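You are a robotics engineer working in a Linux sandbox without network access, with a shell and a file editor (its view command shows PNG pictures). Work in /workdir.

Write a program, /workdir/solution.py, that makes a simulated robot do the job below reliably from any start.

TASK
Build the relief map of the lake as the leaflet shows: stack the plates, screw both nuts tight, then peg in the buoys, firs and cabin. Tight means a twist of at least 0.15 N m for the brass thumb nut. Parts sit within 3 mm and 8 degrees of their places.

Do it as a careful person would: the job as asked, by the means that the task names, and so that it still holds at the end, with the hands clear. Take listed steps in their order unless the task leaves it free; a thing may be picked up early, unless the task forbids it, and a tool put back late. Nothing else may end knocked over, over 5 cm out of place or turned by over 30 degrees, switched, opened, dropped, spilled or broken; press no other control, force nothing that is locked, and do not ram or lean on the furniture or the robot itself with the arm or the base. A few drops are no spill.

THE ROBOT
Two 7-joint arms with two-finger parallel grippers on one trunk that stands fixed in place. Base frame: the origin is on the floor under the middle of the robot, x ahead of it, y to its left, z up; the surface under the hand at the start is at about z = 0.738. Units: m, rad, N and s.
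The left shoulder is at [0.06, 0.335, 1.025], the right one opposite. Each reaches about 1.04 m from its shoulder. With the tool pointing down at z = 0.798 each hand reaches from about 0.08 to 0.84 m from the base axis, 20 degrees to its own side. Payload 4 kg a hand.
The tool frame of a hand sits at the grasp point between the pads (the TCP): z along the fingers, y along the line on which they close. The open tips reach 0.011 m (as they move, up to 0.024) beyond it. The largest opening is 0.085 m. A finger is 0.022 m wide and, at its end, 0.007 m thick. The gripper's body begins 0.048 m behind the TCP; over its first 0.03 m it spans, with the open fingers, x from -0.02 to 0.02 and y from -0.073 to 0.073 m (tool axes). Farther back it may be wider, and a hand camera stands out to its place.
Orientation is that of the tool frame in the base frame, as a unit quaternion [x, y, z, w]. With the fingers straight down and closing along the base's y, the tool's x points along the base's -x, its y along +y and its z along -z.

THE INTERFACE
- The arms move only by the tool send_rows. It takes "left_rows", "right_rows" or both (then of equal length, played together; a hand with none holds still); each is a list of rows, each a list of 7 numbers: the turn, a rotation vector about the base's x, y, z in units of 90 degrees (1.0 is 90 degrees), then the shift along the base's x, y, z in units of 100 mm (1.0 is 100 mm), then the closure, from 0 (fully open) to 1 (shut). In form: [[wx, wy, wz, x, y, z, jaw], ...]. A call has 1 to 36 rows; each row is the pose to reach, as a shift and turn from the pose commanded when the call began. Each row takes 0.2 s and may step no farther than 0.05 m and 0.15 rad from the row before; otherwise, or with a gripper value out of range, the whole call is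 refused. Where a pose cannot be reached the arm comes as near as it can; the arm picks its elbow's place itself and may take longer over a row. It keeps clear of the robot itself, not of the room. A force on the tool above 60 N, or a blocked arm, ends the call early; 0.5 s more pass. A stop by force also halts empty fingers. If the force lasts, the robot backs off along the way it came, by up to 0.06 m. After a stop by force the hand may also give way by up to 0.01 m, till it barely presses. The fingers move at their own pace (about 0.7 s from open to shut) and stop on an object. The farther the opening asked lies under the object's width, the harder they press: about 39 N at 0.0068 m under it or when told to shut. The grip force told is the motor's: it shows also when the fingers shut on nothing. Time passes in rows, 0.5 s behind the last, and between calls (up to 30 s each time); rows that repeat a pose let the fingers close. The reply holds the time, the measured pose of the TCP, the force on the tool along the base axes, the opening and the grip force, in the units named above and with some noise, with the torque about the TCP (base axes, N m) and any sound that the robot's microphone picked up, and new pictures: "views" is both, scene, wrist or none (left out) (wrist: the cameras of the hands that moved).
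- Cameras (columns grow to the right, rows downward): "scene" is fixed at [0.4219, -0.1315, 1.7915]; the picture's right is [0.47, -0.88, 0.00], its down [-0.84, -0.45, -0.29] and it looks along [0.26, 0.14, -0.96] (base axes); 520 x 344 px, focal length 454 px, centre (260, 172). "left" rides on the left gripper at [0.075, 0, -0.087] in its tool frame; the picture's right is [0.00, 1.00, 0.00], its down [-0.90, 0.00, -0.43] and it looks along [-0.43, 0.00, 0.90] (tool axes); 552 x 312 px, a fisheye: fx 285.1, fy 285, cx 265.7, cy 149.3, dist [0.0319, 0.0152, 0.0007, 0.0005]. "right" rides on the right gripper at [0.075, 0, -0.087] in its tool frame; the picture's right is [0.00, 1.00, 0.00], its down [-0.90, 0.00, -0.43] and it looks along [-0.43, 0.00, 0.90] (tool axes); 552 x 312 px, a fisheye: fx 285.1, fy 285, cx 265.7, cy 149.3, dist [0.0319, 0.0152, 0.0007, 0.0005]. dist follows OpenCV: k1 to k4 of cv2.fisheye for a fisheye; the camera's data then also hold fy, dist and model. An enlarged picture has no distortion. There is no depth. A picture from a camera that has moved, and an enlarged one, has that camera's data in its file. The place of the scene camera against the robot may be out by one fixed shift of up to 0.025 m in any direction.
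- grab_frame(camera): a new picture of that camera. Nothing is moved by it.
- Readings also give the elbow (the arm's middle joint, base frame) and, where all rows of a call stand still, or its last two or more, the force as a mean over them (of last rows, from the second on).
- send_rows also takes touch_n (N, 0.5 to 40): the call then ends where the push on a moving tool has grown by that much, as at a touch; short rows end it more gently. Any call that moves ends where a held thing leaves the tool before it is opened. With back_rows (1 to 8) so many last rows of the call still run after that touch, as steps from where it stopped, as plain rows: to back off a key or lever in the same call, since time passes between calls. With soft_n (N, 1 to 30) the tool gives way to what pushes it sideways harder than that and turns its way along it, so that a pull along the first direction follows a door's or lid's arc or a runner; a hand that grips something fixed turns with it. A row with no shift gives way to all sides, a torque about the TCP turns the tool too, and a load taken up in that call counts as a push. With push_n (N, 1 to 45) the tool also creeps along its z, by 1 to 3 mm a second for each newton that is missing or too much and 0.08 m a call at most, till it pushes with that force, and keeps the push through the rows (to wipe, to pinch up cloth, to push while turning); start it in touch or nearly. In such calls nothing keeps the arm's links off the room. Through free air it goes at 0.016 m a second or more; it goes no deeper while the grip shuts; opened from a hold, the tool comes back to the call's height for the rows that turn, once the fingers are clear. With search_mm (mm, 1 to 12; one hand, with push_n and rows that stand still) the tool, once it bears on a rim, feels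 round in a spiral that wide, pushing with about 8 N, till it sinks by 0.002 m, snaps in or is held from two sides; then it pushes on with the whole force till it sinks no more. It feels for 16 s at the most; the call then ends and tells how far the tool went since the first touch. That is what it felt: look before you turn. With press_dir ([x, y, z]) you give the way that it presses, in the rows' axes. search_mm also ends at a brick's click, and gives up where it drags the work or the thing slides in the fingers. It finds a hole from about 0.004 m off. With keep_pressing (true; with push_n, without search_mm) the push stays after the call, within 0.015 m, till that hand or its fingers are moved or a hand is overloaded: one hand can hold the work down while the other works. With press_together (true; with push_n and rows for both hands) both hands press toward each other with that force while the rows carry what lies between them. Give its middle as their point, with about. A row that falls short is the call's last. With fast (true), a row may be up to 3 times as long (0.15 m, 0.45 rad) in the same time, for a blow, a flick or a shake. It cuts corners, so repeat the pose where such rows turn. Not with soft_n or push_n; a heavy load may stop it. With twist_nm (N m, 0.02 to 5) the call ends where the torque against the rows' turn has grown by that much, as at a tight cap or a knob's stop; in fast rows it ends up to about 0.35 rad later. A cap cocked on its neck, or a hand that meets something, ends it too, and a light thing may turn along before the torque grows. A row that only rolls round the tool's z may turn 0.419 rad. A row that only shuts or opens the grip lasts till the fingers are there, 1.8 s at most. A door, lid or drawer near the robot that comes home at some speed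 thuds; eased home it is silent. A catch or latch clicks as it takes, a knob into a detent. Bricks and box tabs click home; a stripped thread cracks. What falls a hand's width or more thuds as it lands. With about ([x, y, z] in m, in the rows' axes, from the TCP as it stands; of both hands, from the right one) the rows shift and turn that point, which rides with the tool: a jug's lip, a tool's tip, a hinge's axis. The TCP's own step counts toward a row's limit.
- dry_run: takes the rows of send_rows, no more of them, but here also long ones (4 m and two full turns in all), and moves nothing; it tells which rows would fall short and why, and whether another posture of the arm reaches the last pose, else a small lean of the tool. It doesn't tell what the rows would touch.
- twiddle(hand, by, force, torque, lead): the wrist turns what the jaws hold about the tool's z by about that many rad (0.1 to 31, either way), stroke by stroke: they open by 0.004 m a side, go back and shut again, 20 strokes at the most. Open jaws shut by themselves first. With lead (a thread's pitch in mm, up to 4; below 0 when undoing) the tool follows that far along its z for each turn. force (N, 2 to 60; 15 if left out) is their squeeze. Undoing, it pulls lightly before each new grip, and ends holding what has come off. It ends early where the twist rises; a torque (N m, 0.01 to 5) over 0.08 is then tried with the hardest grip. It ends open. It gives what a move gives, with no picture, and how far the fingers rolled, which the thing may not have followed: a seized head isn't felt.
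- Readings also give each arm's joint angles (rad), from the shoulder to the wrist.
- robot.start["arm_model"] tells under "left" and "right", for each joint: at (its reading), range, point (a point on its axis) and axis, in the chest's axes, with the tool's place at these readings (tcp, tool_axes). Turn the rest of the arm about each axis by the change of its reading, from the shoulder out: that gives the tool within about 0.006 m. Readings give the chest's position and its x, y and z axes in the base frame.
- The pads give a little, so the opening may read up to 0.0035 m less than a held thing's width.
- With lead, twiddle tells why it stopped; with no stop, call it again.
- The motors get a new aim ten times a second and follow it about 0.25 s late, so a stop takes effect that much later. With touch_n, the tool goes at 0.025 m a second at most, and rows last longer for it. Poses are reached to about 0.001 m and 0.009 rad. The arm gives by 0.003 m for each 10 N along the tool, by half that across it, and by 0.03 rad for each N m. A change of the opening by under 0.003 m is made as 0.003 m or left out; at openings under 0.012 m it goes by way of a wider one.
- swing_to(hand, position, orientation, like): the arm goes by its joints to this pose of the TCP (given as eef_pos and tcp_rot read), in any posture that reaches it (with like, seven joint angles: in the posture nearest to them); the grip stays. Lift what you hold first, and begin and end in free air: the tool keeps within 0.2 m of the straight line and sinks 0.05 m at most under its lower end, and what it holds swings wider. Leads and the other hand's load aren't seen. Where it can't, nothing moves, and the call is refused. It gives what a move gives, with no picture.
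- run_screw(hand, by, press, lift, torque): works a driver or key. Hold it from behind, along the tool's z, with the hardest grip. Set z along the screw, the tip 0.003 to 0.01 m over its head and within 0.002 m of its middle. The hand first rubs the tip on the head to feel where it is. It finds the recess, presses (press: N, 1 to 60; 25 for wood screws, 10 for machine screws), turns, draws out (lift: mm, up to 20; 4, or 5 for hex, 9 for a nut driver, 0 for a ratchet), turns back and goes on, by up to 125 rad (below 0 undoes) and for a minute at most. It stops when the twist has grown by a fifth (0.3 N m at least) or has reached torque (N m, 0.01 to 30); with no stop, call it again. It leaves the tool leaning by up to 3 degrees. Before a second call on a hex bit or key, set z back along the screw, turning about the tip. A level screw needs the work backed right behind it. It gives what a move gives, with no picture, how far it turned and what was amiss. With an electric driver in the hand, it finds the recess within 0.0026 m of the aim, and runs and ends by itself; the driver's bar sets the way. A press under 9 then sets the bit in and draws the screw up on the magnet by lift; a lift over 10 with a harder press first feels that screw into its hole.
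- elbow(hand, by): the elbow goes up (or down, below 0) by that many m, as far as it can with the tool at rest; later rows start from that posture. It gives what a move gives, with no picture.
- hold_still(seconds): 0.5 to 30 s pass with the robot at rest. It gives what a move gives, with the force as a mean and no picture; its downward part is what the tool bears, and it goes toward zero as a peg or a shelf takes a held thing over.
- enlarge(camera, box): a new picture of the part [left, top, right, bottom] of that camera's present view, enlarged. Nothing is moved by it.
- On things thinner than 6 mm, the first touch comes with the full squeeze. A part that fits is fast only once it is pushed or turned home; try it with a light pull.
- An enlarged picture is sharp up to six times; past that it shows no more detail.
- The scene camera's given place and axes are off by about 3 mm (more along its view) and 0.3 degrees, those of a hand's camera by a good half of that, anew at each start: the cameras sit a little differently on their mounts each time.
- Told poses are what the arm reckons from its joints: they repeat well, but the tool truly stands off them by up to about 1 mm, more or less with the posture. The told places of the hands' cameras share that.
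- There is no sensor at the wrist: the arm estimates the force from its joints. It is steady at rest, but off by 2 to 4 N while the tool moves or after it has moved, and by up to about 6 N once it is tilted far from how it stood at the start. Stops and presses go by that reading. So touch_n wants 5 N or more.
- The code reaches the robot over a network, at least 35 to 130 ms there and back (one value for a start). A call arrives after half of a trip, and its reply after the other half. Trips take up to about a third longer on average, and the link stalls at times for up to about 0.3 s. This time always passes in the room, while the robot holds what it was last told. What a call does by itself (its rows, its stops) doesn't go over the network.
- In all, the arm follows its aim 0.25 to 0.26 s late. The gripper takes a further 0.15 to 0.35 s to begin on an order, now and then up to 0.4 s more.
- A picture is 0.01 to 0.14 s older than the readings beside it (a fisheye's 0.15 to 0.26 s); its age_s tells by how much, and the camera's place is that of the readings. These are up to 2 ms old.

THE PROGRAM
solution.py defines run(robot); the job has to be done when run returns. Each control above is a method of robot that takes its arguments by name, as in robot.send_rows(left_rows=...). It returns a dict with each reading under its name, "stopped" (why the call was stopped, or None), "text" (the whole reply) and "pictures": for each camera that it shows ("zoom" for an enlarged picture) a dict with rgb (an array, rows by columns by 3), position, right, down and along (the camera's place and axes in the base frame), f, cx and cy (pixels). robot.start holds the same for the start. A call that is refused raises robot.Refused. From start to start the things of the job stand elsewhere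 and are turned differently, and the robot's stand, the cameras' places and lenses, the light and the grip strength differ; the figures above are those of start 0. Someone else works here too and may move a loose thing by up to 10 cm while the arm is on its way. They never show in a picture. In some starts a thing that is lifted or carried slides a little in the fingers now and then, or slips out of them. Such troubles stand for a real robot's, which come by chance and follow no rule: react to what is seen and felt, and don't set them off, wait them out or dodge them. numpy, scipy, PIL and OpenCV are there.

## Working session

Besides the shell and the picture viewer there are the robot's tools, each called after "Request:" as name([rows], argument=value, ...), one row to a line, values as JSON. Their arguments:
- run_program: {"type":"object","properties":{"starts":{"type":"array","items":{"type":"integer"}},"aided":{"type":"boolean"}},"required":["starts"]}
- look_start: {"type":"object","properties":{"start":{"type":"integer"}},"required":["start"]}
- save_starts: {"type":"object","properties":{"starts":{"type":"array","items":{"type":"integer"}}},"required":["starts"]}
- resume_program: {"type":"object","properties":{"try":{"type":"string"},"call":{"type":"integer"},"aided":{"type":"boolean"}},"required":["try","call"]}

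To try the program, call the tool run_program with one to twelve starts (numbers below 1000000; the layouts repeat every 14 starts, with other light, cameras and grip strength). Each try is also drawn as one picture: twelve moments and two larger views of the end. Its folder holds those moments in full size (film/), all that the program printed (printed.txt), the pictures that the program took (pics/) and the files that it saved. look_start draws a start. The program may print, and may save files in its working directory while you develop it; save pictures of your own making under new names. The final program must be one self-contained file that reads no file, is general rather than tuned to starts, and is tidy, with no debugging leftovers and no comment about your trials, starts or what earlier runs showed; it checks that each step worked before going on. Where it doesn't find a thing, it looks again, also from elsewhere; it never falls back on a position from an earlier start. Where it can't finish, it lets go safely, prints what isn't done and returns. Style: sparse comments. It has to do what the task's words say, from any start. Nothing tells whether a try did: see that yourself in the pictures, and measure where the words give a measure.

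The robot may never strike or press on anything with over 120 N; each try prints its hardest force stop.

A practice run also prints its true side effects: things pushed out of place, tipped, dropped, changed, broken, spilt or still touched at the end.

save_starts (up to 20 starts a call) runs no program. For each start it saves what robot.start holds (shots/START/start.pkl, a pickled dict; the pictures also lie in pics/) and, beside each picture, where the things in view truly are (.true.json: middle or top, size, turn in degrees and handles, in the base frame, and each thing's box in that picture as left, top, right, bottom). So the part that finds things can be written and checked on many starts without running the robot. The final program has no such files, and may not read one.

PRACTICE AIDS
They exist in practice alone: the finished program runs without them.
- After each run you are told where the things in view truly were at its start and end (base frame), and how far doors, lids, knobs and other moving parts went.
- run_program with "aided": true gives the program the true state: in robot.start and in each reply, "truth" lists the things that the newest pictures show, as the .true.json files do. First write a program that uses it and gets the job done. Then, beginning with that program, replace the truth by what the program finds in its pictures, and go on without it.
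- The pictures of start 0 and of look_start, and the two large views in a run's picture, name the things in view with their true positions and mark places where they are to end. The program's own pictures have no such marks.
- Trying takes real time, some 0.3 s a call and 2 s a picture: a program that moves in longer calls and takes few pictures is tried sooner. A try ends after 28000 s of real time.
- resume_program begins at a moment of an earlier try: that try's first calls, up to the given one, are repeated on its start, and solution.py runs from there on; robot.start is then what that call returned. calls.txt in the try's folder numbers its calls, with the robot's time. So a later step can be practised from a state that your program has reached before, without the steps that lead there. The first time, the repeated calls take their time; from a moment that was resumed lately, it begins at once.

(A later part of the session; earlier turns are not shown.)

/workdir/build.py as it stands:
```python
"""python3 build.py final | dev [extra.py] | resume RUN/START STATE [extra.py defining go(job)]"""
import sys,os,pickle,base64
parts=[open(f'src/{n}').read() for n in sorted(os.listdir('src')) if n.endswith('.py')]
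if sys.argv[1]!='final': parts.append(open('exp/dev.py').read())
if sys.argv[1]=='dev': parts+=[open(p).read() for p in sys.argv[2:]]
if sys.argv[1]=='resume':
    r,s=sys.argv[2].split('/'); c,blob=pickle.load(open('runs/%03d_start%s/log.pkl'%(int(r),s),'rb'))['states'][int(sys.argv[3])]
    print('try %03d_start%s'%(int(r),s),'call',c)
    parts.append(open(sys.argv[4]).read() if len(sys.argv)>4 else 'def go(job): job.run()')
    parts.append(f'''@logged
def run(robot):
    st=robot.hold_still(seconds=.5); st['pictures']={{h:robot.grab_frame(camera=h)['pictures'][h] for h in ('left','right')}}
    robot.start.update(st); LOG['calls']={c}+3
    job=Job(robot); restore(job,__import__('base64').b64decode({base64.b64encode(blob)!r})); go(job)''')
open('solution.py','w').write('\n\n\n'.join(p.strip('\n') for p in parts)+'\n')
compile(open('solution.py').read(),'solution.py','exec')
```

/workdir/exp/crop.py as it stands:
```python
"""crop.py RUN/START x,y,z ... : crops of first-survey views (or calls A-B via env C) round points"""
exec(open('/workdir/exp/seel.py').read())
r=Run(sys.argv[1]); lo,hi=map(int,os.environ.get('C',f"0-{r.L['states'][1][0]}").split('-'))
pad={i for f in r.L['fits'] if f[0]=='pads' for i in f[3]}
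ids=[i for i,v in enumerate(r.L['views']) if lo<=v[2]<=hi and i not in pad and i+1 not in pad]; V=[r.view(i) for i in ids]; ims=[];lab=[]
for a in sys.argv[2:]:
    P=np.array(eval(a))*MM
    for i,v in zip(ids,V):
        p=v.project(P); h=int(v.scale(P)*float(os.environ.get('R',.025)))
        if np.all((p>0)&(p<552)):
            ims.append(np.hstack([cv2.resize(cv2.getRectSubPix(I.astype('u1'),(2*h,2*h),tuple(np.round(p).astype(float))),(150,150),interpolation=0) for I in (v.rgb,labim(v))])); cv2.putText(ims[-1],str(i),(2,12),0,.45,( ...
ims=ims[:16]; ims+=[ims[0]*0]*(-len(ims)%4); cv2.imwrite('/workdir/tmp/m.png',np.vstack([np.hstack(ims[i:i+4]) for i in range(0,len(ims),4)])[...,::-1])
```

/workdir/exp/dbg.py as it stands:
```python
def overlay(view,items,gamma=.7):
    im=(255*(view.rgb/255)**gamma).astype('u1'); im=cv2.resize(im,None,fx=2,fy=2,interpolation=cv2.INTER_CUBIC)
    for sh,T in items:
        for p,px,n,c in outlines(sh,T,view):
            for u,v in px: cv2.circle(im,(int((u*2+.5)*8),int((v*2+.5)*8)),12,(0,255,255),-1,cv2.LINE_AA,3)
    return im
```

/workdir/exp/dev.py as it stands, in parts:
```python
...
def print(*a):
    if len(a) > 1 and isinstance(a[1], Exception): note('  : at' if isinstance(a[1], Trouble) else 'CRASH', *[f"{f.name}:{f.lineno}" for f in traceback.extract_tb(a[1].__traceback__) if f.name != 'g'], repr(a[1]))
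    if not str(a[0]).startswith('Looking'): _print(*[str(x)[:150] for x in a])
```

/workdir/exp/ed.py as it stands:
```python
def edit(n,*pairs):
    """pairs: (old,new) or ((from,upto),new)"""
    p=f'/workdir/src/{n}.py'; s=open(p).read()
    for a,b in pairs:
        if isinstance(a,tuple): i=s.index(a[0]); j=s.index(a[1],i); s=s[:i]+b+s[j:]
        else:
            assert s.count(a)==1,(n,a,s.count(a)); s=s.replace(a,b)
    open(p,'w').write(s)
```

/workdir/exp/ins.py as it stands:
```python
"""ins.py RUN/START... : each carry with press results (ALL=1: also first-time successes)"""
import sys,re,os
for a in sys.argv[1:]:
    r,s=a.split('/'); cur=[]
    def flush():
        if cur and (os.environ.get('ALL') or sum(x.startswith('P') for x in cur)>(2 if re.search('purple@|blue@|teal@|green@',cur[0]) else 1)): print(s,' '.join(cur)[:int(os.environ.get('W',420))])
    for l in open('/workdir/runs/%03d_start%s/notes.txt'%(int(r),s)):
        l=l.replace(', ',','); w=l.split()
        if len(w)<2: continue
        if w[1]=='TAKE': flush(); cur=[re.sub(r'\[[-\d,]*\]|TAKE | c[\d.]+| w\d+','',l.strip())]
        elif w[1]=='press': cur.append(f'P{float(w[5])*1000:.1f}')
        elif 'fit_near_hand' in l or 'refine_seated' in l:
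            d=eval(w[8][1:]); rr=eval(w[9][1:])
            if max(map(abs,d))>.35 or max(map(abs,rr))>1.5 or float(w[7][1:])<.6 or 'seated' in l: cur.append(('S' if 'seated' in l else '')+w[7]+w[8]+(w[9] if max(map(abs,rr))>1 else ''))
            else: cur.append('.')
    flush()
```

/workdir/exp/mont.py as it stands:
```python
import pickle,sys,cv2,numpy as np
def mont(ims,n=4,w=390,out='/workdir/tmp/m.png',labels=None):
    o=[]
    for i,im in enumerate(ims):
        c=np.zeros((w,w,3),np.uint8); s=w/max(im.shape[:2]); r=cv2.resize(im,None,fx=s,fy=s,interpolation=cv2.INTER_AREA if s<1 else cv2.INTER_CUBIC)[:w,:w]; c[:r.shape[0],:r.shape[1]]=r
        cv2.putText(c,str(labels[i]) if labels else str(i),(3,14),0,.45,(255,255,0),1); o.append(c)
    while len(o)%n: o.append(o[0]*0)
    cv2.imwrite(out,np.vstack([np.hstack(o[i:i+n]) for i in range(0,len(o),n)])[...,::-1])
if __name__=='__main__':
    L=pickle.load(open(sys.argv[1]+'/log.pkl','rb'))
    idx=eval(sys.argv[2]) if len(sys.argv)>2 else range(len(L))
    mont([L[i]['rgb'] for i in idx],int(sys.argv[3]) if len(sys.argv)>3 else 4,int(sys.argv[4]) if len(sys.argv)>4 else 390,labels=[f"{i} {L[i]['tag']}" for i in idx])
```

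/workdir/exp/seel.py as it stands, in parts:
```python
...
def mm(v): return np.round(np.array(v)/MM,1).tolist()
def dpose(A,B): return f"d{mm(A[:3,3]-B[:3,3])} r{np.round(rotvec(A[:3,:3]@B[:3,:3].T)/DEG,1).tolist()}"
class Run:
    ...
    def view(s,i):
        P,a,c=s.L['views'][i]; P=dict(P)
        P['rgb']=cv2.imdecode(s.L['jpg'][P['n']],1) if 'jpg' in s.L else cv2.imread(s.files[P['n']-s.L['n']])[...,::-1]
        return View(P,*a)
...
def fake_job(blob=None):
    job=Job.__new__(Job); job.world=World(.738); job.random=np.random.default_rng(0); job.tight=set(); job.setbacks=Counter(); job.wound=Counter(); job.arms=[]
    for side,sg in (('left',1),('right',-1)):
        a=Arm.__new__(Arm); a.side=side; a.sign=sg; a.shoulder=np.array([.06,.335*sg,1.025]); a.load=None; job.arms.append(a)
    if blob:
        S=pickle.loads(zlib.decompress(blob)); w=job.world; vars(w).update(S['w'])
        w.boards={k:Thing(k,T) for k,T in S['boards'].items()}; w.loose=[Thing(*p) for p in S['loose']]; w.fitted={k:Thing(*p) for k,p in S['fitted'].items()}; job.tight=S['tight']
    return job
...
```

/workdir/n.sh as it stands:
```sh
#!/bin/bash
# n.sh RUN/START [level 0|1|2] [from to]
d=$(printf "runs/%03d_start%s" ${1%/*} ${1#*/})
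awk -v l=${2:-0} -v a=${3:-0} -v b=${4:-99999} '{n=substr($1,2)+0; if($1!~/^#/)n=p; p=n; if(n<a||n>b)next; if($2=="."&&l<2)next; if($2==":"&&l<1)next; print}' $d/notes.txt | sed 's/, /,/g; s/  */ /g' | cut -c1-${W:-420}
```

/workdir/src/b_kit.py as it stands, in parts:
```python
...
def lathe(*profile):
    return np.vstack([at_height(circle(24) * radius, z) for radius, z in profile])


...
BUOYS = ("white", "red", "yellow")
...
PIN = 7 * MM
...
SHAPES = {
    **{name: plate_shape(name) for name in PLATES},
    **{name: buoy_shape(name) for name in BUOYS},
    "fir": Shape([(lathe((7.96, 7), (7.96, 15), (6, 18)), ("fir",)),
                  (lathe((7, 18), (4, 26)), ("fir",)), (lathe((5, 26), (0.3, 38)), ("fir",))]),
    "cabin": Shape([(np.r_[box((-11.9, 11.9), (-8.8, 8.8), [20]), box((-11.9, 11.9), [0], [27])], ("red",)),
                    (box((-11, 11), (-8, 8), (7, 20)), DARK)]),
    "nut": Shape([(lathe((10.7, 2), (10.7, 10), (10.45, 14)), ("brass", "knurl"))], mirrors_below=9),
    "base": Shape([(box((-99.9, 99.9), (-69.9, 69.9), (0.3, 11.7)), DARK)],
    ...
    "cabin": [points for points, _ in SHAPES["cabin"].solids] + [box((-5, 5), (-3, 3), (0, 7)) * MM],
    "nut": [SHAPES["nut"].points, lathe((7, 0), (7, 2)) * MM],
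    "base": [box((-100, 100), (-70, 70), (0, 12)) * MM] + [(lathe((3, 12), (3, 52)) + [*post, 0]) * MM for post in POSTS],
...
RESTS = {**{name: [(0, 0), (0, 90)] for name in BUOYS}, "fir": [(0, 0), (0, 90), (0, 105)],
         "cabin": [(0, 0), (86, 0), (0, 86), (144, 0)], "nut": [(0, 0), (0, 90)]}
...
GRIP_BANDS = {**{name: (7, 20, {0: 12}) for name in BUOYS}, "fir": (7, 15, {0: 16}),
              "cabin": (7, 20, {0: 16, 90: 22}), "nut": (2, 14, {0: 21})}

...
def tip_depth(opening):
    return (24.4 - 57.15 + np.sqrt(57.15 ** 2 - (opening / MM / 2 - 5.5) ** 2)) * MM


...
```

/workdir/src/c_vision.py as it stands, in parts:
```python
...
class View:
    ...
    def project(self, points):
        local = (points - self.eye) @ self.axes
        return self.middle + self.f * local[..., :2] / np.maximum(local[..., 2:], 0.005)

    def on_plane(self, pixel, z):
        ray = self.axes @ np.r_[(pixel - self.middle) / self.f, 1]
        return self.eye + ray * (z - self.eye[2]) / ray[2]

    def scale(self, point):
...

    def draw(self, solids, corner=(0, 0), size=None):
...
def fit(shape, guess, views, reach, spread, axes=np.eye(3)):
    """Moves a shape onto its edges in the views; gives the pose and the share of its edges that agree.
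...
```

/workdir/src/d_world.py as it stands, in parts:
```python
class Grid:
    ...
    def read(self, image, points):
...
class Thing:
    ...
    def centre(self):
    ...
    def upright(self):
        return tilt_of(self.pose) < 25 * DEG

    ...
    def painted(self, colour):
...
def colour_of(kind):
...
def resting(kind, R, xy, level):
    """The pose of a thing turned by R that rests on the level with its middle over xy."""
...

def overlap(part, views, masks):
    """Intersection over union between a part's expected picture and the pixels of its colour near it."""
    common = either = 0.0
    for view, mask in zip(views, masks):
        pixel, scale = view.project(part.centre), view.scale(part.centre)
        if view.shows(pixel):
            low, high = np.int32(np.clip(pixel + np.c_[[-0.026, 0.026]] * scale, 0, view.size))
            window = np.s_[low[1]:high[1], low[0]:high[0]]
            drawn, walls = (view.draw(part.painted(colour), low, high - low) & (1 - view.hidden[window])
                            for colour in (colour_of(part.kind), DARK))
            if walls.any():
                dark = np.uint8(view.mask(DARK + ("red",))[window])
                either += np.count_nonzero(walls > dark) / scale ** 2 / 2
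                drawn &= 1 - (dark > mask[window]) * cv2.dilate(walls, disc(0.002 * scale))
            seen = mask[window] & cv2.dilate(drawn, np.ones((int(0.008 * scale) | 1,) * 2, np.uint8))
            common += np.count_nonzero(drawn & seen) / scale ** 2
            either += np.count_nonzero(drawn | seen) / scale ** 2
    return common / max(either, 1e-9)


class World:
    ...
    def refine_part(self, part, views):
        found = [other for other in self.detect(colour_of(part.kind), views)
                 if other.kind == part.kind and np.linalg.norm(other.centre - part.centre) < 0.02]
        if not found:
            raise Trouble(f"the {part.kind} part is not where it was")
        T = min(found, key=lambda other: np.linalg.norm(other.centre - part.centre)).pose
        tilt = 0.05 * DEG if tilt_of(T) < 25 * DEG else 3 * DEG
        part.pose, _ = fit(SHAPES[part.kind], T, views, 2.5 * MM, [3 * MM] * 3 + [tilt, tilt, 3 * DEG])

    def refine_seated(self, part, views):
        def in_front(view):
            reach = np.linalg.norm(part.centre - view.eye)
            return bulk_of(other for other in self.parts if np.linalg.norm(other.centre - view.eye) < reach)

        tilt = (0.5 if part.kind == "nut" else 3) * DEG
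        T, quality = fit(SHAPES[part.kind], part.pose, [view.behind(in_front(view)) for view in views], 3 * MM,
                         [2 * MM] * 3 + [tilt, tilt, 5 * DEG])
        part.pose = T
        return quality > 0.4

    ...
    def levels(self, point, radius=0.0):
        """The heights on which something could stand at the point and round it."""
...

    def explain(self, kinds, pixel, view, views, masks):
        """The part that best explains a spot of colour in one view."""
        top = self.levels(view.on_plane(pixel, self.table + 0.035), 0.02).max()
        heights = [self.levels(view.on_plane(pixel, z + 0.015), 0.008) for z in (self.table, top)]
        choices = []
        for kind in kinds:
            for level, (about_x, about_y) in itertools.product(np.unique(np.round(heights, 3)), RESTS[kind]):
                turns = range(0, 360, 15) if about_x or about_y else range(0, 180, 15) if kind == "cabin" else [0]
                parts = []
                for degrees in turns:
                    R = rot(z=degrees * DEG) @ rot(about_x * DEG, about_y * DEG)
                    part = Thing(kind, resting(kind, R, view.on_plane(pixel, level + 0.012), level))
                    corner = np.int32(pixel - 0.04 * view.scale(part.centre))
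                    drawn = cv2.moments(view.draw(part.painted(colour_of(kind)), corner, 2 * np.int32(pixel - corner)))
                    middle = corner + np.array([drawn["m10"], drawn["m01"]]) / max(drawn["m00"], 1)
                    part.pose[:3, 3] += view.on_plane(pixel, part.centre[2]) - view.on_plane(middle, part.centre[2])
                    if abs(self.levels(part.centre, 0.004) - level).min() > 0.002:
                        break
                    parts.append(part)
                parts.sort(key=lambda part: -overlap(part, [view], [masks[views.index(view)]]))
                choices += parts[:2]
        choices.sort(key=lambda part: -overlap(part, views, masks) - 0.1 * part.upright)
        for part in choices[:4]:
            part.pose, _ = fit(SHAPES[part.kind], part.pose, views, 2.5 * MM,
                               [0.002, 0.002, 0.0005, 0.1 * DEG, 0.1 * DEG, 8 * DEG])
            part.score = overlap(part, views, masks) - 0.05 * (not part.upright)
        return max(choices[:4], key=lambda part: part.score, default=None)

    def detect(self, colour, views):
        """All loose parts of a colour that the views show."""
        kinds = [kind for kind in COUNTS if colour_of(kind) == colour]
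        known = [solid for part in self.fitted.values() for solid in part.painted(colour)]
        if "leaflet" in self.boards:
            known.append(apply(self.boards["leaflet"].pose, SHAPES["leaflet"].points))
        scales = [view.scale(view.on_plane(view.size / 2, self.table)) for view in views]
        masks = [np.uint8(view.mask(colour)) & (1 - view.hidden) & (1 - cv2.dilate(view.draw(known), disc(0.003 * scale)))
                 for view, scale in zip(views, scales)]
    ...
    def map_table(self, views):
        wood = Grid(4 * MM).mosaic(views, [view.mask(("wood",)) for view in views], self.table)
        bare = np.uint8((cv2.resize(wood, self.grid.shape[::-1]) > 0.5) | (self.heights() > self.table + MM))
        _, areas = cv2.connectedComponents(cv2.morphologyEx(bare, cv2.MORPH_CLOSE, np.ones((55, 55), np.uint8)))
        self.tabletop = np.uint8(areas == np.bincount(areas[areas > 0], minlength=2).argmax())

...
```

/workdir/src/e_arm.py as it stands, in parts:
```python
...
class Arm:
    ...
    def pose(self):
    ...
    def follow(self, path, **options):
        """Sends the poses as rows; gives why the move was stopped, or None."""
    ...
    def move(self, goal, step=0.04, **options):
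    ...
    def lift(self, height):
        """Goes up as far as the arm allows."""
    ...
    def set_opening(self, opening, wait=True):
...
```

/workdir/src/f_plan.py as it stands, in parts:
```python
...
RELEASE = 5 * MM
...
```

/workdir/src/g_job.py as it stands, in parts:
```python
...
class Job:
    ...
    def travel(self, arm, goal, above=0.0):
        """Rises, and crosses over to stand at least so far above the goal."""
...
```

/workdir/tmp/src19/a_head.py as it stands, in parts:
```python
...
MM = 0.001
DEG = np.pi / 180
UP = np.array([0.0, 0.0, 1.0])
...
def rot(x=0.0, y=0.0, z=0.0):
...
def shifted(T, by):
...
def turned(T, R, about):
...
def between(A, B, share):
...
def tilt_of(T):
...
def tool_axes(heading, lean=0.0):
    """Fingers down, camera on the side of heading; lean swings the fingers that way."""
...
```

```bash
cd /workdir && cat > tmp/e.py <<'E'
exec(open('exp/ed.py').read())
edit('b_kit',
 ('lathe((10.7, 2), (10.7, 10), (10.45, 14)), ("brass", "knurl"))], mirrors_below=9)','lathe((10.7, 0.5), (10.7, 8.5), (10.45, 12.5)), ("brass", "knurl"))], mirrors_below=7.5)'),
 ('lathe((7, 0), (7, 2)) * MM','lathe((7, 0), (7, 14)) * MM'),
 ('"nut": (2, 14, {0: 21})','"nut": (0.5, 12.5, {0: 21})'))
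edit('d_world',
 (('    def explain(self','    def detect(self'),'''    def at_rest(self, kinds, pixel, view, mask):
        """Parts that could stand or lie where a view shows a spot of their colour."""
        top = self.levels(view.on_plane(pixel, self.table + 0.035), 0.02).max()
        heights = [self.levels(view.on_plane(pixel, z + 0.015), 0.008) for z in (self.table, top)]
        for kind in kinds:
            for level, (about_x, about_y) in itertools.product(np.unique(np.round(heights, 3)), RESTS[kind]):
                turns = range(0, 360, 15) if about_x or about_y else range(0, 180, 15) if kind == "cabin" else [0]
                parts = []
                for degrees in turns:
                    R = rot(z=degrees * DEG) @ rot(about_x * DEG, about_y * DEG)
                    part = centred(Thing(kind, resting(kind, R, view.on_plane(pixel, level + 0.012), level)), pixel, view)
                    if abs(self.levels(part.centre, 0.004) - level).min() > 0.002:
                        break
                    parts.append(part)
                yield from sorted(parts, key=lambda part: -overlap(part, [view], [mask]))[:2]

    def askew(self, kinds, pixel, view, views, masks):
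        """Parts at any tilt, at the depth on which the views agree."""
        points = np.array([view.on_plane(pixel, self.table + z) for z in np.arange(0.006, 0.075, 0.002)])
        votes = sum(cv2.remap(cv2.GaussianBlur(np.float32(mask), (0, 0), 0.006 * other.scale(points[0])),
                              np.float32(other.project(points))[None], None, cv2.INTER_LINEAR)
                    for other, mask in zip(views, masks))
        for kind, tilt, degrees in itertools.product(kinds, range(20, 180, 20), range(0, 360, 20)):
            for spin in range(0, 180, 30) if kind == "cabin" else [0]:
                part = Thing(kind, pose(R=rot(z=degrees * DEG) @ rot(y=tilt * DEG) @ rot(z=spin * DEG)))
                part.pose[:3, 3] = points[np.argmax(votes)] - part.painted(colour_of(kind))[0].mean(0)
                yield centred(part, pixel, view)

    def explain(self, kinds, pixel, view, views, masks):
        """The part that best explains a spot of colour in one view, or None."""
        def fitted(parts, spread, doubt):
            for part in sorted(parts, key=lambda part: -overlap(part, views, masks) - 0.1 * part.upright)[:4]:
                part.pose, _ = fit(SHAPES[part.kind], part.pose, views, 2.5 * MM, spread)
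                part.score = overlap(part, views, masks) - doubt * (not part.upright)
                yield part

        parts = list(fitted(self.at_rest(kinds, pixel, view, masks[views.index(view)]),
                            [2 * MM, 2 * MM, 0.5 * MM, 0.1 * DEG, 0.1 * DEG, 8 * DEG], 0.05))
        if all(part.score < 0.75 for part in parts) and np.ptp([other.eye for other in views], axis=0).max() > 0.03:
            parts += fitted(self.askew(kinds, pixel, view, views, masks), np.repeat([3 * MM, 12 * DEG], 3), 0.12)
        return max(parts, key=lambda part: part.score, default=None)

'''),
 ('def overlap(part','''def centred(part, pixel, view):
    """Moves a part, at its height, until the middle of its coloured area lies on the pixel."""
    corner = np.int32(pixel - 0.04 * view.scale(part.centre))
    drawn = cv2.moments(view.draw(part.painted(colour_of(part.kind)), corner, 2 * np.int32(pixel - corner)))
    middle = corner + np.array([drawn["m10"], drawn["m01"]]) / max(drawn["m00"], 1)
    part.pose[:3, 3] += view.on_plane(pixel, part.centre[2]) - view.on_plane(middle, part.centre[2])
    return part


def overlap(part'''),
 ('return tilt_of(self.pose) < 25 * DEG','return tilt_of(self.pose) < 10 * DEG'),
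 (('        T = min(found, key','    def refine_seated'),'''        seen = min(found, key=lambda other: np.linalg.norm(other.centre - part.centre))
        tilt = (0.05 if seen.upright else 3) * DEG
        part.pose, _ = fit(SHAPES[part.kind], seen.pose, views, 2.5 * MM, [3 * MM] * 3 + [tilt, tilt, 3 * DEG])

'''))
E
python3 tmp/e.py; grep -n "upright" src/*.py | cut -c1-170; cat exp/sv.py
cat > tmp/a.py <<'E'
exec(open('/workdir/exp/seel.py').read())
r=Run('21/44'); job=fake_job(r.L['states'][26][1]); w=job.world
for ids in ([225,226],[239,240],[241,242],range(227,239)):
    V=[r.view(i) for i in ids]; t=time.time()
    print([(mm(p.centre),round(tilt_of(p.pose)/DEG),round(np.arctan2(p.pose[1,2],p.pose[0,2])/DEG),round(p.score,2)) for p in w.detect(colour_of('white'),V)],round(time.time()-t,1))
E
python3 tmp/a.py
```

```text
src/d_world.py:77:    def upright(self):
src/d_world.py:235:        tilt = (0.05 if seen.upright else 3) * DEG
src/d_world.py:307:            for part in sorted(parts, key=lambda part: -overlap(part, views, masks) - 0.1 * part.upright)[:4]:
src/d_world.py:309:                part.score = overlap(part, views, masks) - doubt * (not part.upright)
src/f_plan.py:263:        """Poses of a clockwise turn about an upright axis, through the tool pose, as long as arm and room allow."""
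src/f_plan.py:274:        """The most upright tool pose with the fingertips on the upper rim of a nut."""
src/g_job.py:125:        """Anywhere that a part stands upright and out of the way; a peg stands safest in the rack."""
src/g_job.py:132:        holes = self.rack_holes(thing) if thing.upright else []
src/g_job.py:133:        poses = self.table_poses(thing, np.eye(3) if thing.upright else thing.pose[:3, :3], 200)
src/g_job.py:337:        return [part for part in self.world.loose if grid.read(near if part.upright else under, np.vstack(part.bulk)).any()]
src/g_job.py:362:        if not part.upright:
"""sv.py RUN/START ... : redo first survey offline (first 12 views), compare with truth"""
exec(open('/workdir/exp/seel.py').read())
sys.path.insert(0,'/workdir/tmp'); from truth import truth
for a in sys.argv[1:]:
    r=Run(a); c,_=r.L['states'][1]
    pad={i for f in r.L['fits'] if f[0]=='pads' for i in f[3]}
    ids=[i for i,v in enumerate(r.L['views']) if v[2]<=c and i not in pad and i+1 not in pad][:int(os.environ.get('N',12))]
    w=World(.738); t=time.process_time(); lost=w.update([r.view(i) for i in ids])
    T=[t_ for t_ in truth(int(a.split('/')[1])%14) if 'plate' not in t_['name']]
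    err=[min(np.linalg.norm(p.centre[:2]-t_['centre'][:2]) for t_ in T if p.kind in t_['name'])/MM for p in w.loose]
    print(a,len(ids),f'{time.process_time()-t:.0f}s',__import__('resource').getrusage(0).ru_maxrss//1024,'MB',lost,' '.join(f"{p.kind[0]}{'' if p.upright else 'L'}{p.score:.2f}/{e:.0f}" for p,e in zip(w.loose,err)))
[([747.6, 127.3, 784.0], 43, 11, np.float64(0.79))] 1.5
[([747.7, 127.5, 784.2], 42, 11, np.float64(0.73))] 1.7
[([747.7, 127.6, 783.7], 43, 11, np.float64(0.72))] 1.7
[([934.3, 407.0, 765.5], 0, -119, np.float64(0.88)), ([747.3, 127.1, 781.9], 90, -9, np.float64(0.68)), ([201.0, 132.8, 751.0], 90, 90, np.float64(0.67)), ([201.2, 253.9, 751.0], 90, -83, np.float64(0.67)), ([200.7, 337.3, 751.0], 90, -83, np.float64(0.66)), ([201.1, 161.3, 751.0], 90, -88, np.float64(0.66)), ([203.3, -106.1, 751.0], 90, -89, np.float64(0.66)), ([202.3, 6.7, 751.0], 90, 90, np.float64(0.65)), ([202.0, 199.8, 751.0], 90, 83, np.float64(0.65)), ([202.8, -47.3, 751.0], 90, 91, np.float64(0.64)), ([202.7, 69.5, 751.0], 90, 78, np.float64(0.64)), ([205.2, -215.5, 750.9], 90, -77, np.float64(0.59)), ([205.0, -264.3, 750.9], 90, 89, np.float64(0.58)), ([203.8, -155.7, 751.0], 90, 90, np.float64(0.58)), ([206.5, -360.9, 750.9], 90, 77, np.float64(0.57)), ([207.1, -408.3, 750.9], 90, 77, np.float64(0.56)), ([204.0, -320.7, 750.9], 90, -101, np.float64(0.55))] 5.7
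```

```bash
cd /workdir && cat > tmp/e.py <<'E'
exec(open('exp/ed.py').read())
edit('d_world',('        self.tabletop = np.uint8(areas == np.bincount(areas[areas > 0], minlength=2).argmax())',
 '        largest = areas == np.bincount(areas[areas > 0], minlength=2).argmax()\n        self.tabletop = cv2.erode(np.uint8(largest), np.ones((51, 51), np.uint8))'))
E
python3 tmp/e.py; cat > tmp/a.py <<'E'
exec(open('/workdir/exp/seel.py').read())
for R,lo,hi in (('21/44',163,169),('21/49',120,150)):
  r=Run(R)
  for i in range(lo,hi):
    name,g,T,vs,a,k=r.L['fits'][i]
    if name in BUOYS and len(vs)==1:
        v=r.view(vs[0]); sp=list(a[1]); sp[2]=8*MM; sp[4]=5*DEG
        T2,q=fit(SHAPES[name],T,[v],1.5*MM,sp,a[2]); print(R,i,name,round(q,2),dpose(T2,T),mm(T[:3,3]))
E
python3 tmp/a.py | head -16
```

```text
21/44 163 white 0.94 d[0.3, -0.1, 1.8] r[0.2, 0.4, 0.0] [667.7, 261.4, 745.3]
21/44 166 white 0.94 d[0.4, 0.2, 2.8] r[-0.6, 0.9, 0.0] [723.2, 149.6, 812.9]
21/44 167 white 0.69 d[0.6, 0.3, 3.8] r[-0.7, 1.1, 0.0] [737.8, 124.5, 771.2]
21/44 168 white 0.75 d[0.7, 0.2, 3.1] r[-0.4, 0.6, 0.0] [737.5, 124.2, 762.5]
21/49 121 white 0.95 d[-0.2, 0.0, 1.3] r[0.0, 1.2, -0.0] [661.7, 84.6, 735.0]
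21/49 124 white 0.97 d[0.1, 0.0, -0.9] r[0.1, -0.5, 0.0] [753.2, 123.2, 797.7]
21/49 125 white 0.96 d[0.1, -0.1, 2.2] r[-0.3, 0.8, 0.0] [763.6, 94.9, 760.8]
21/49 126 white 1.0 d[0.0, -0.0, -0.5] r[0.0, -0.3, 0.0] [763.8, 95.0, 750.8]
21/49 130 red 0.98 d[0.4, -0.2, 2.0] r[0.2, 0.5, -0.0] [573.8, -14.5, 740.6]
21/49 133 red 1.0 d[0.4, -0.7, 4.5] r[1.5, 1.0, -0.0] [772.8, 133.7, 807.5]
21/49 134 red 0.65 d[0.6, -1.0, 2.8] r[-0.0, 0.0, 0.0] [747.0, 117.8, 767.5]
21/49 135 red 0.94 d[0.1, -0.3, 1.8] r[0.5, 0.5, 0.0] [747.2, 117.4, 757.3]
21/49 139 yellow 0.87 d[0.2, 0.2, 0.8] r[0.0, 0.0, 0.0] [655.1, -53.0, 734.7]
21/49 142 yellow 0.7 d[0.2, 0.1, 1.4] r[-0.3, 0.5, -0.0] [732.5, 50.6, 808.9]
21/49 143 yellow 0.7 d[0.2, 0.1, 1.4] r[-0.3, 0.5, -0.0] [732.5, 50.6, 808.9]
21/49 144 yellow 0.88 d[-0.7, -0.5, 1.1] r[-1.3, 2.0, 0.0] [749.3, 23.8, 769.4]
```

```bash
cd /workdir && for s in 42 45 46 47 50 52; do ALL=1 python3 exp/ins.py 21/$s | grep rack | cut -c1-210; done; grep -h "TAKE.*rack" runs/021_start{45,47,52}/notes.txt | cut -c1-120
```

```text
42 #30 red@ [left g0.5 h-16 l20 -> rack  h-45 l20] . . . P0.2 .
42 #80 red@ [right g0.3 h16 l-0 -> rack  h45 l0] . . . P0.2 .
42 #101 yellow@ [right g0.3 h1 l-0 -> rack  h30 l-0] . . . P-0.1 .
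42 #155 fir@ [left g0.7 h-0 l-0 -> rack  h-30 l-0] q0.77d[-0.3,-0.4,0.3] q0.96d[0.5,-0.3,-0.3] . P-0.0 .
45 #30 white@ [left g0.3 h-0 l0 -> rack  h-33 l-0] .
45 #62 yellow@ [left g0.3 h0 l5 -> rack  h-33 l5] . .
45 #129 red@ [right g0.3 h14 l-0 -> rack  h42 l0] . . . P-0.0 .
45 #212 white@ [right g0.3 h15 l5 -> rack  h42 l5] . . . P0.1 .
46 #30 red@ [left g0.3 h0 l5 -> rack  h-10 l5] . . . P-0.0 .
46 #51 red@ [left g0.4 h-0 l10 -> rack  h-25 l10] . . . P-0.0 .
46 #100 fir@ [left g0.7 h-45 l0 -> rack  h-25 l0] . q0.72d[0.5,-0.5,-0.1]r[-0.6,-1.3,0.0] q0.77d[0.7,-0.5,-0.0]r[-0.8,-1.9,0.0] . . P-0.1 .
46 #149 white@ [left g0.3 h15 l0 -> rack  h-10 l0] . q0.95d[0.4,-0.1,-0.3] . P-0.2 .
46 #170 yellow@ [left g0.3 h17 l-0 -> rack  h-10 l0] . . . P0.4 .
47 #47 fir@ [left g0.7 h-1 l0 -> rack  h-28 l0] . q0.92d[0.8,-0.3,-0.3]r[-0.7,-1.1,-0.0] . P0.2 .
47 #96 yellow@ [left g0.3 h-45 l0 -> rack  h-28 l0] . . . P-0.4 .
47 #118 fir@ [right g0.7 h15 l-0 -> rack  h32 l0] q0.63d[0.4,-0.1,-0.2] . . P0.1 .
47 #203 white@ [right g0.4 h30 l10 -> rack  h47 l10] . . . P-0.3 .
47 #224 yellow@ [right g0.5 h16 l20 -> rack  h47 l20] . . . P0.2 .
50 #30 red@ [left g0.5 h0 l15 -> rack  h-33 l15] . . . P0.1 .
50 #51 yellow@ [left g0.5 h-15 l20 -> rack  h-32 l20] . . . . P0.3 .
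50 #72 fir@ [left g0.7 h0 l0 -> rack  h-32 l-0] . q0.91d[0.4,-0.2,0.0] . P0.3 .
50 #122 fir@ [right g0.7 h15 l0 -> rack  h43 l0] . . . P0.1 .
52 #30 red@ [left g0.4 h-0 l10 -> rack  h-32 l10] . . . P-0.2 .
52 #80 fir@ [right g0.7 h0 l0 -> rack  h28 l0] q0.91d[0.4,0.3,-0.3] . . P0.2 .
52 #134 yellow@ [left g0.3 h-0 l0 -> rack  h-32 l0] .
52 #166 fir@ [left g0.7 h0 l0 -> rack  h-32 l-0] . q0.65d[0.3,-0.7,-0.1]r[-0.6,-1.2,-0.0] q0.60d[0.8,-1.1,-0.1]r[-1.5,-2.4,-0.0] q0.67d[0.6,-0.3,-0.1]r[-0.6,-1.1,0.0] q0.64d[0.9,-0.5,-0.1]r[-1.1,-1.8,0.0] P0.1 
#30 TAKE white@[711, 273, 753] [left c0.3 g0.3 w12 h-0 l0 -> rack [560, 7] h-33 l-0]
#62 TAKE yellow@[747, 316, 753] [left c0.3 g0.3 w12 h0 l5 -> rack [598, -36] h-33 l5]
#129 TAKE red@[459, -203, 752] [right c0.3 g0.3 w12 h14 l-0 -> rack [565, 91] h42 l0]
#212 TAKE white@[706, -101, 751] [right c0.3 g0.3 w12 h15 l5 -> rack [567, 132] h42 l5]
#47 TAKE fir@[710, 373, 739] [left c0.8 g0.7 w16 h-1 l0 -> rack [527, 86] h-28 l0]
#96 TAKE yellow@[494, -138, 739] [left c0.3 g0.3 w12 h-45 l0 -> rack [571, 46] h-28 l0]
#118 TAKE fir@[510, -218, 739] [right c0.8 g0.7 w16 h15 l-0 -> rack [571, 4] h32 l0]
#203 TAKE white@[727, -36, 738] [right c0.4 g0.4 w12 h30 l10 -> rack [521, 166] h47 l10]
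#224 TAKE yellow@[794, -63, 739] [right c0.6 g0.5 w12 h16 l20 -> rack [564, 167] h47 l20]
#30 TAKE red@[795, 377, 755] [left c0.4 g0.4 w12 h-0 l10 -> rack [598, -4] h-32 l10]
#80 TAKE fir@[604, -346, 755] [right c0.8 g0.7 w16 h0 l0 -> rack [600, -47] h28 l0]
#134 TAKE yellow@[615, 259, 754] [left c0.3 g0.3 w12 h-0 l0 -> rack [561, 37] h-32 l0]
#166 TAKE fir@[670, 303, 754] [left c0.8 g0.7 w16 h0 l0 -> rack [560, 37] h-32 l-0]
```

```bash
cd /workdir && C=210-275 R=0.035 python3 exp/crop.py 21/47 526,171,755; W=150 ./n.sh 21/47 2 216 224 | grep -v JOINTS | sed -E 's/ T \[[^]]*\]//'
```

```text
#216 : fit 66 fit_near_hand white [83] q0.91 d[-0.0,0.0,0.0] r[0.0,0.0,0.0]
#217 . r rows13 {'touch_n': 10} t 428.6 [522.1,166.5,773.3] F [0.2,1.0,1.1] w 12.0 40.9 
#217 press 0.0012 10 = -0.0003 0s
#218 : fit 67 fit_near_hand white [84] q0.97 d[0.0,-0.0,0.0] r[0.0,-0.0,0.0]
#219 . r rows2 t 430.0 [522.2,166.6,773.6] F [0.2,0.9,1.2] w 16.3 0.1 
#220 . r rows11 t 432.7 [522.0,166.4,823.4] F [-0.9,0.2,-1.6] w 16.3 0.0 
#220 : state 9
#220 CLEAR_AWAY yellow@[795,-62,738]
#220 plan yellow@[795,-62,738] (,) = [right c0.6 g0.5 w12 h15 l20 -> rack [564,167] h47 l20] 2s
#221 . r rows18 t 438.8 [799.7,-92.7,822.9] F [-1.6,0.0,-1.4] w 84.7 0.0 
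#223 . r rows8 t 441.1 [783.3,-34.5,822.6] F [0.1,-0.1,-1.8] w 84.7 0.0 
#224 : fit 68 refine_part yellow [85,86] q1.00 d[0.0,-0.0,1.1] r[-0.0,0.0,0.0]
#224 refine_part yellow@[794,-63,739] (,) = 1s
#224 TAKE yellow@[794,-63,739] [right c0.6 g0.5 w12 h16 l20 -> rack [564,167] h47 l20]
```

View /workdir/tmp/m.png

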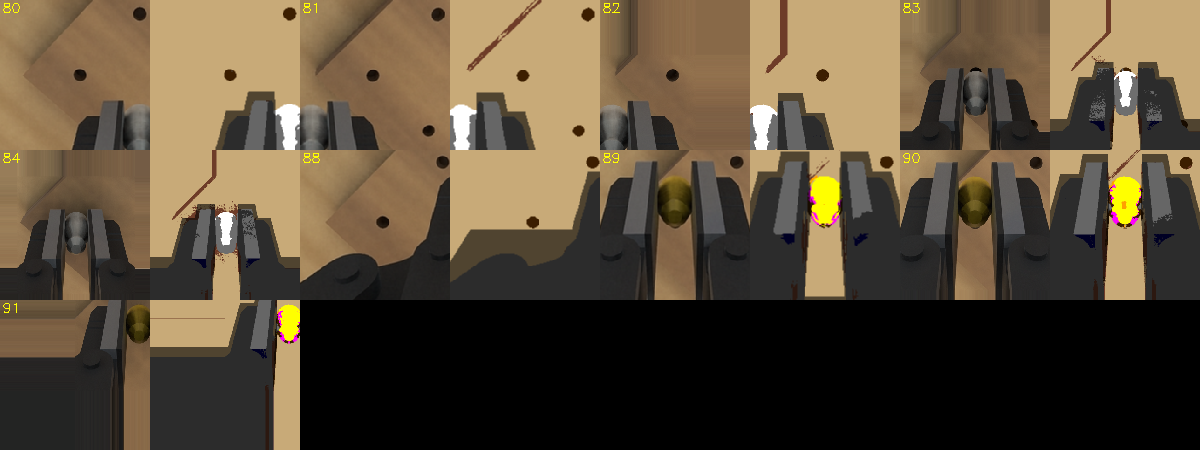

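```bash
cd /workdir && sed -n 218,223p runs/021_start47/calls.txt | cut -c1-200; cp solution.py tmp/sol21.py; cat > solution.py <<'E'
import numpy as np
def run(robot):
    def show(tag,r):
        t=[x for x in r.get('truth',[]) if 'white' in x['name']]
        print(tag,r.get('time'),r.get('right_gripper_width'),[ {k:v for k,v in x.items() if k not in('name','box','handles')} for x in t][:2])
    r=robot.enlarge(camera='right',box=[190,130,340,280]); show('a',r)
    for dz in (.03,.05,.1,.3):
        r=robot.send_rows(right_rows=[[0,0,0,0,0,dz/2,.8]]+[[0,0,0,0,0,dz,.8]]*2,views='wrist'); show(dz,r)
        robot.enlarge(camera='right',box=[190,130,340,280])
E
```

```text
218 428.6 s enlarge
219 430.0 s send_rows
220 432.7 s send_rows
221 438.8 s send_rows
222 438.9 s enlarge
223 441.1 s send_rows
```

Request:
resume_program(try="021_start47", call=219, aided=true)

```text
start 47: the program ran to its end; ended at 435 s after 9 calls; force stops 0; side effects: none; picture: runs/022_start47/film.png
truly, at the start (base frame, m): purple contour plate middle [0.75, 0.365, 0.734], turned -93.0 degrees; blue contour plate middle [0.527, -0.169, 0.734], turned -63.0 degrees; teal contour plate middle [0.527, 0.376, 0.734], turned 90.0 degrees; green contour plate middle [0.723, -0.135, 0.734], turned -92.0 degrees; red buoy peg middle [0.539, 0.226, 0.747], turned -149.0 degrees; red buoy peg middle [0.648, 0.356, 0.747], turned 106.0 degrees; yellow buoy peg middle [0.493, -0.139, 0.755], turned 57.0 degrees; yellow buoy peg middle [0.795, -0.062, 0.755], turned -50.0 degrees; white buoy peg middle [0.834, -0.067, 0.747], turned -160.0 degrees; white buoy peg middle [0.727, -0.035, 0.755], turned -7.0 degrees; little fir middle [0.64, 0.463, 0.749], turned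 128.0 degrees; little fir middle [0.511, -0.218, 0.757], turned -15.0 degrees; little fir middle [0.711, 0.372, 0.757], turned 137.0 degrees; little cabin middle [0.72, 0.31, 0.752], turned -123.0 degrees; brass thumb nut middle [0.758, -0.3, 0.737], turned 140.0 degrees; brass thumb nut middle [0.558, -0.327, 0.737], turned -85.0 degrees
truly, at the end (base frame, m): purple contour plate middle [0.713, 0.091, 0.748], turned -88.0 degrees; blue contour plate middle [0.713, 0.091, 0.756], turned -88.0 degrees; teal contour plate middle [0.712, 0.091, 0.764], turned -88.0 degrees; green contour plate middle [0.723, -0.135, 0.734], turned -92.0 degrees; red buoy peg middle [0.539, 0.226, 0.747], turned -149.0 degrees; red buoy peg middle [0.648, 0.356, 0.747], turned 106.0 degrees; yellow buoy peg middle [0.569, 0.046, 0.754], turned 74.0 degrees; yellow buoy peg middle [0.795, -0.062, 0.755], turned -50.0 degrees; white buoy peg middle [0.834, -0.067, 0.747], turned -160.0 degrees; white buoy peg middle [0.295, 0.147, 0.736], turned -12.0 degrees; little fir middle [0.64, 0.463, 0.749], turned 128.0 degrees; little fir middle [0.57, 0.003, 0.756], turned 2.0 degrees; little fir middle [0.526, 0.087, 0.756], turned 108.0 degrees; little cabin middle [0.329, -0.121, 0.744], turned -150.0 degrees; brass thumb nut middle [0.758, -0.3, 0.737], turned 140.0 degrees; brass thumb nut middle [0.558, -0.327, 0.737], turned -85.0 degrees
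a None None [{'centre': [0.834, -0.067, 0.747], 'size': [0.012, 0.012, 0.034], 'yaw': -160.0, 'tilt': 0, 'foot_top_z': [0.73, 0.764]}, {'centre': [0.419, 0.121, 0.736], 'size': [0.012, 0.012, 0.034], 'yaw': 168.0, 'tilt': 90, 'foot_top_z': [0.728, 0.744]}]
0.03 431.2 0.0163 [{'centre': [0.308, 0.144, 0.736], 'size': [0.012, 0.012, 0.034], 'yaw': 168.0, 'tilt': 90, 'foot_top_z': [0.729, 0.744]}]
0.05 432.4 0.0163 [{'centre': [0.295, 0.147, 0.736], 'size': [0.012, 0.012, 0.034], 'yaw': -12.0, 'tilt': 90, 'foot_top_z': [0.728, 0.744]}]
0.1 433.7 0.0163 [{'centre': [0.295, 0.147, 0.736], 'size': [0.012, 0.012, 0.034], 'yaw': -12.0, 'tilt': 90, 'foot_top_z': [0.728, 0.744]}]
0.3 434.9 0.0163 [{'centre': [0.834, -0.067, 0.747], 'size': [0.012, 0.012, 0.034], 'yaw': -160.0, 'tilt': 0, 'foot_top_z': [0.73, 0.764]}, {'centre': [0.295, 0.147, 0.736], 'size': [0.012, 0.012, 0.034], 'yaw': -12.0, 'tilt': 90, 'foot_top_z': [0.728, 0.744]}]
```

```bash
cd /workdir && cat > exp/r5.py <<'E'
def go(job):
    arm=job.arms[1]; arm.aim=arm.pose; arm.lift(.05); w=job.world; rng=np.random.default_rng(1)
    pegs=[p for p in w.loose if p.kind!='white' and abs(p.pose[2,3]-w.table-.007)<.003 and np.linalg.norm(p.centre[:2]-w.boards['rack'].centre[:2])<.11]
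    pegs.sort(key=lambda p:p.kind=='fir')
    for p in pegs:
        W=.016 if p.kind=='fir' else .012
        tool=pose(p.pose[:3,3]+(PIN+.0025+tip_depth(W))*UP,tool_axes(45*DEG))
        arm.set_opening(W+RELEASE,wait=False); job.travel(arm,tool,.03); arm.move(tool,.005); out=[]
        for d in (.5,1,1.5,2,3):
            for n in range(24):
                h=(1,2.5,-.5)[n%3]; a=(n//3)*45
                arm.set_opening(0)
                if abs(arm.opening-W)>.003: break
                T=shifted(tool,h*MM*UP); T2=shifted(T,rot(z=(45+a)*DEG)@[d*MM,0,0])
                arm.follow([T,T2,T2,T2]); F=arm.readings['right_wrist_force']; out.append((d,h,a,F))
                arm.set_opening(W+RELEASE); arm.follow([tool,tool])
            else: continue
            break
        print(p.kind,len(out),out[-1],arm.opening)
        arm.set_opening(.03); arm.lift(.06)
E
python3 build.py resume 21/47 9 exp/r5.py
```

```text
try 021_start47 call 220
```

Request:
resume_program(try="021_start47", call=219)

```text
start 47: the program ran to its end; ended at 910 s after 367 calls; force stops 0; side effects: relief yellow2 on the floor; picture: runs/023_start47/film.png
truly, at the start (base frame, m): purple contour plate middle [0.75, 0.365, 0.734], turned -93.0 degrees; blue contour plate middle [0.527, -0.169, 0.734], turned -63.0 degrees; teal contour plate middle [0.527, 0.376, 0.734], turned 90.0 degrees; green contour plate middle [0.723, -0.135, 0.734], turned -92.0 degrees; red buoy peg middle [0.539, 0.226, 0.747], turned -149.0 degrees; red buoy peg middle [0.648, 0.356, 0.747], turned 106.0 degrees; yellow buoy peg middle [0.493, -0.139, 0.755], turned 57.0 degrees; yellow buoy peg middle [0.795, -0.062, 0.755], turned -50.0 degrees; white buoy peg middle [0.834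, -0.067, 0.747], turned -160.0 degrees; white buoy peg middle [0.727, -0.035, 0.755], turned -7.0 degrees; little fir middle [0.64, 0.463, 0.749], turned 128.0 degrees; little fir middle [0.511, -0.218, 0.757], turned -15.0 degrees; little fir middle [0.711, 0.372, 0.757], turned 137.0 degrees; little cabin middle [0.72, 0.31, 0.752], turned -123.0 degrees; brass thumb nut middle [0.758, -0.3, 0.737], turned 140.0 degrees; brass thumb nut middle [0.558, -0.327, 0.737], turned -85.0 degrees
truly, at the end (base frame, m): purple contour plate middle [0.713, 0.091, 0.748], turned -88.0 degrees; blue contour plate middle [0.713, 0.091, 0.756], turned -88.0 degrees; teal contour plate middle [0.712, 0.091, 0.764], turned -88.0 degrees; green contour plate middle [0.723, -0.135, 0.734], turned -92.0 degrees; red buoy peg middle [0.539, 0.226, 0.747], turned -149.0 degrees; red buoy peg middle [0.648, 0.356, 0.747], turned 106.0 degrees; yellow buoy peg middle [0.795, -0.062, 0.755], turned -50.0 degrees; white buoy peg middle [0.834, -0.067, 0.747], turned -160.0 degrees; white buoy peg middle [0.295, 0.147, 0.736], turned -12.0 degrees; little fir middle [0.64, 0.463, 0.749], turned 128.0 degrees; little fir middle [0.433, -0.216, 0.737], turned -164.0 degrees; little fir middle [0.578, 0.134, 0.751], turned -48.0 degrees; little cabin middle [0.329, -0.121, 0.744], turned -150.0 degrees; brass thumb nut middle [0.758, -0.3, 0.737], turned 140.0 degrees; brass thumb nut middle [0.558, -0.327, 0.737], turned -85.0 degrees; peg board middle [0.547, 0.086, 0.737], turned -89.0 degrees
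yellow 44 (1, 2.5, 270, [-0.9, -0.1, 0.5]) 0.0
fir 17 (0.5, 2.5, 225, [-0.6, 2.2, -1.4]) 0.0
fir 26 (1, 2.5, 0, [-2.2, -1.2, -1.1]) 0.0
```

```bash
cd /workdir && cat > exp/r5.py <<'E'
def go(job):
    arm=job.arms[1]; arm.aim=arm.pose; arm.lift(.05); w=job.world; rng=np.random.default_rng(1)
    pegs=[p for p in w.loose if p.kind!='white' and abs(p.pose[2,3]-w.table-.007)<.003 and np.linalg.norm(p.centre[:2]-w.boards['rack'].centre[:2])<.11]
    pegs.sort(key=lambda p:p.kind=='fir')
    for p in pegs:
        W=.016 if p.kind=='fir' else .012
        tool=pose(p.pose[:3,3]+(PIN+.0035+tip_depth(W))*UP,tool_axes(45*DEG))
        arm.set_opening(W+RELEASE,wait=False); job.travel(arm,tool,.03); arm.move(tool,.005); out=[]
        for n in range(160 if p.kind!='fir' else 70):
            h=(-.5,-1,-1.8)[n%3]; a=rng.uniform(0,360); d=rng.uniform(0,1.3)
            arm.set_opening(0)
            if abs(arm.opening-W)>.003: break
            T=shifted(tool,3*MM*UP); T2=turned(shifted(tool,rot(z=(45+a)*DEG)@[d*MM,0,h*MM]),rot(*rng.normal(0,1*DEG,2)),p.pose[:3,3]+.004*UP)
            arm.follow([T,T,between(T,T2,.6),T2,T2]); F=arm.readings['right_wrist_force']; out.append((round(d,1),h,round(a),F))
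            arm.set_opening(W+RELEASE); arm.follow([tool])
        print(p.kind,len(out),out[-1],arm.opening)
        arm.set_opening(.03); arm.lift(.06)
E
python3 build.py resume 21/47 9 exp/r5.py
```

```text
try 021_start47 call 220
```

Request:
resume_program(try="021_start47", call=219)

```text
start 47: the program ran to its end; ended at 756 s after 248 calls; force stops 0; side effects: none; picture: runs/024_start47/film.png
truly, at the start (base frame, m): purple contour plate middle [0.75, 0.365, 0.734], turned -93.0 degrees; blue contour plate middle [0.527, -0.169, 0.734], turned -63.0 degrees; teal contour plate middle [0.527, 0.376, 0.734], turned 90.0 degrees; green contour plate middle [0.723, -0.135, 0.734], turned -92.0 degrees; red buoy peg middle [0.539, 0.226, 0.747], turned -149.0 degrees; red buoy peg middle [0.648, 0.356, 0.747], turned 106.0 degrees; yellow buoy peg middle [0.493, -0.139, 0.755], turned 57.0 degrees; yellow buoy peg middle [0.795, -0.062, 0.755], turned -50.0 degrees; white buoy peg middle [0.834, -0.067, 0.747], turned -160.0 degrees; white buoy peg middle [0.727, -0.035, 0.755], turned -7.0 degrees; little fir middle [0.64, 0.463, 0.749], turned 128.0 degrees; little fir middle [0.511, -0.218, 0.757], turned -15.0 degrees; little fir middle [0.711, 0.372, 0.757], turned 137.0 degrees; little cabin middle [0.72, 0.31, 0.752], turned -123.0 degrees; brass thumb nut middle [0.758, -0.3, 0.737], turned 140.0 degrees; brass thumb nut middle [0.558, -0.327, 0.737], turned -85.0 degrees
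truly, at the end (base frame, m): purple contour plate middle [0.713, 0.091, 0.748], turned -88.0 degrees; blue contour plate middle [0.713, 0.091, 0.756], turned -88.0 degrees; teal contour plate middle [0.712, 0.091, 0.764], turned -88.0 degrees; green contour plate middle [0.723, -0.135, 0.734], turned -92.0 degrees; red buoy peg middle [0.539, 0.226, 0.747], turned -149.0 degrees; red buoy peg middle [0.648, 0.356, 0.747], turned 106.0 degrees; yellow buoy peg middle [0.604, 0.106, 0.736], turned -178.0 degrees; white buoy peg middle [0.295, 0.147, 0.736], turned -12.0 degrees; little fir middle [0.64, 0.463, 0.749], turned 128.0 degrees; little fir middle [0.706, -0.1, 0.738], turned 51.0 degrees; little fir middle [0.453, 0.104, 0.738], turned 103.0 degrees; little cabin middle [0.329, -0.121, 0.744], turned -150.0 degrees; brass thumb nut middle [0.758, -0.3, 0.737], turned 140.0 degrees; brass thumb nut middle [0.558, -0.327, 0.737], turned -85.0 degrees; peg board middle [0.555, 0.097, 0.737], turned -86.0 degrees; walnut base board middle [0.713, 0.091, 0.756], turned -88.0 degrees
yellow 59 (1.0, -1, 343, [-1.1, -0.8, 1.0]) 0.0
 "solution.py", line 2055, in go
    print(p.kind,len(out),out[-1],arm.opening)
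                          ~~~^^^^
IndexError: list index out of range
```

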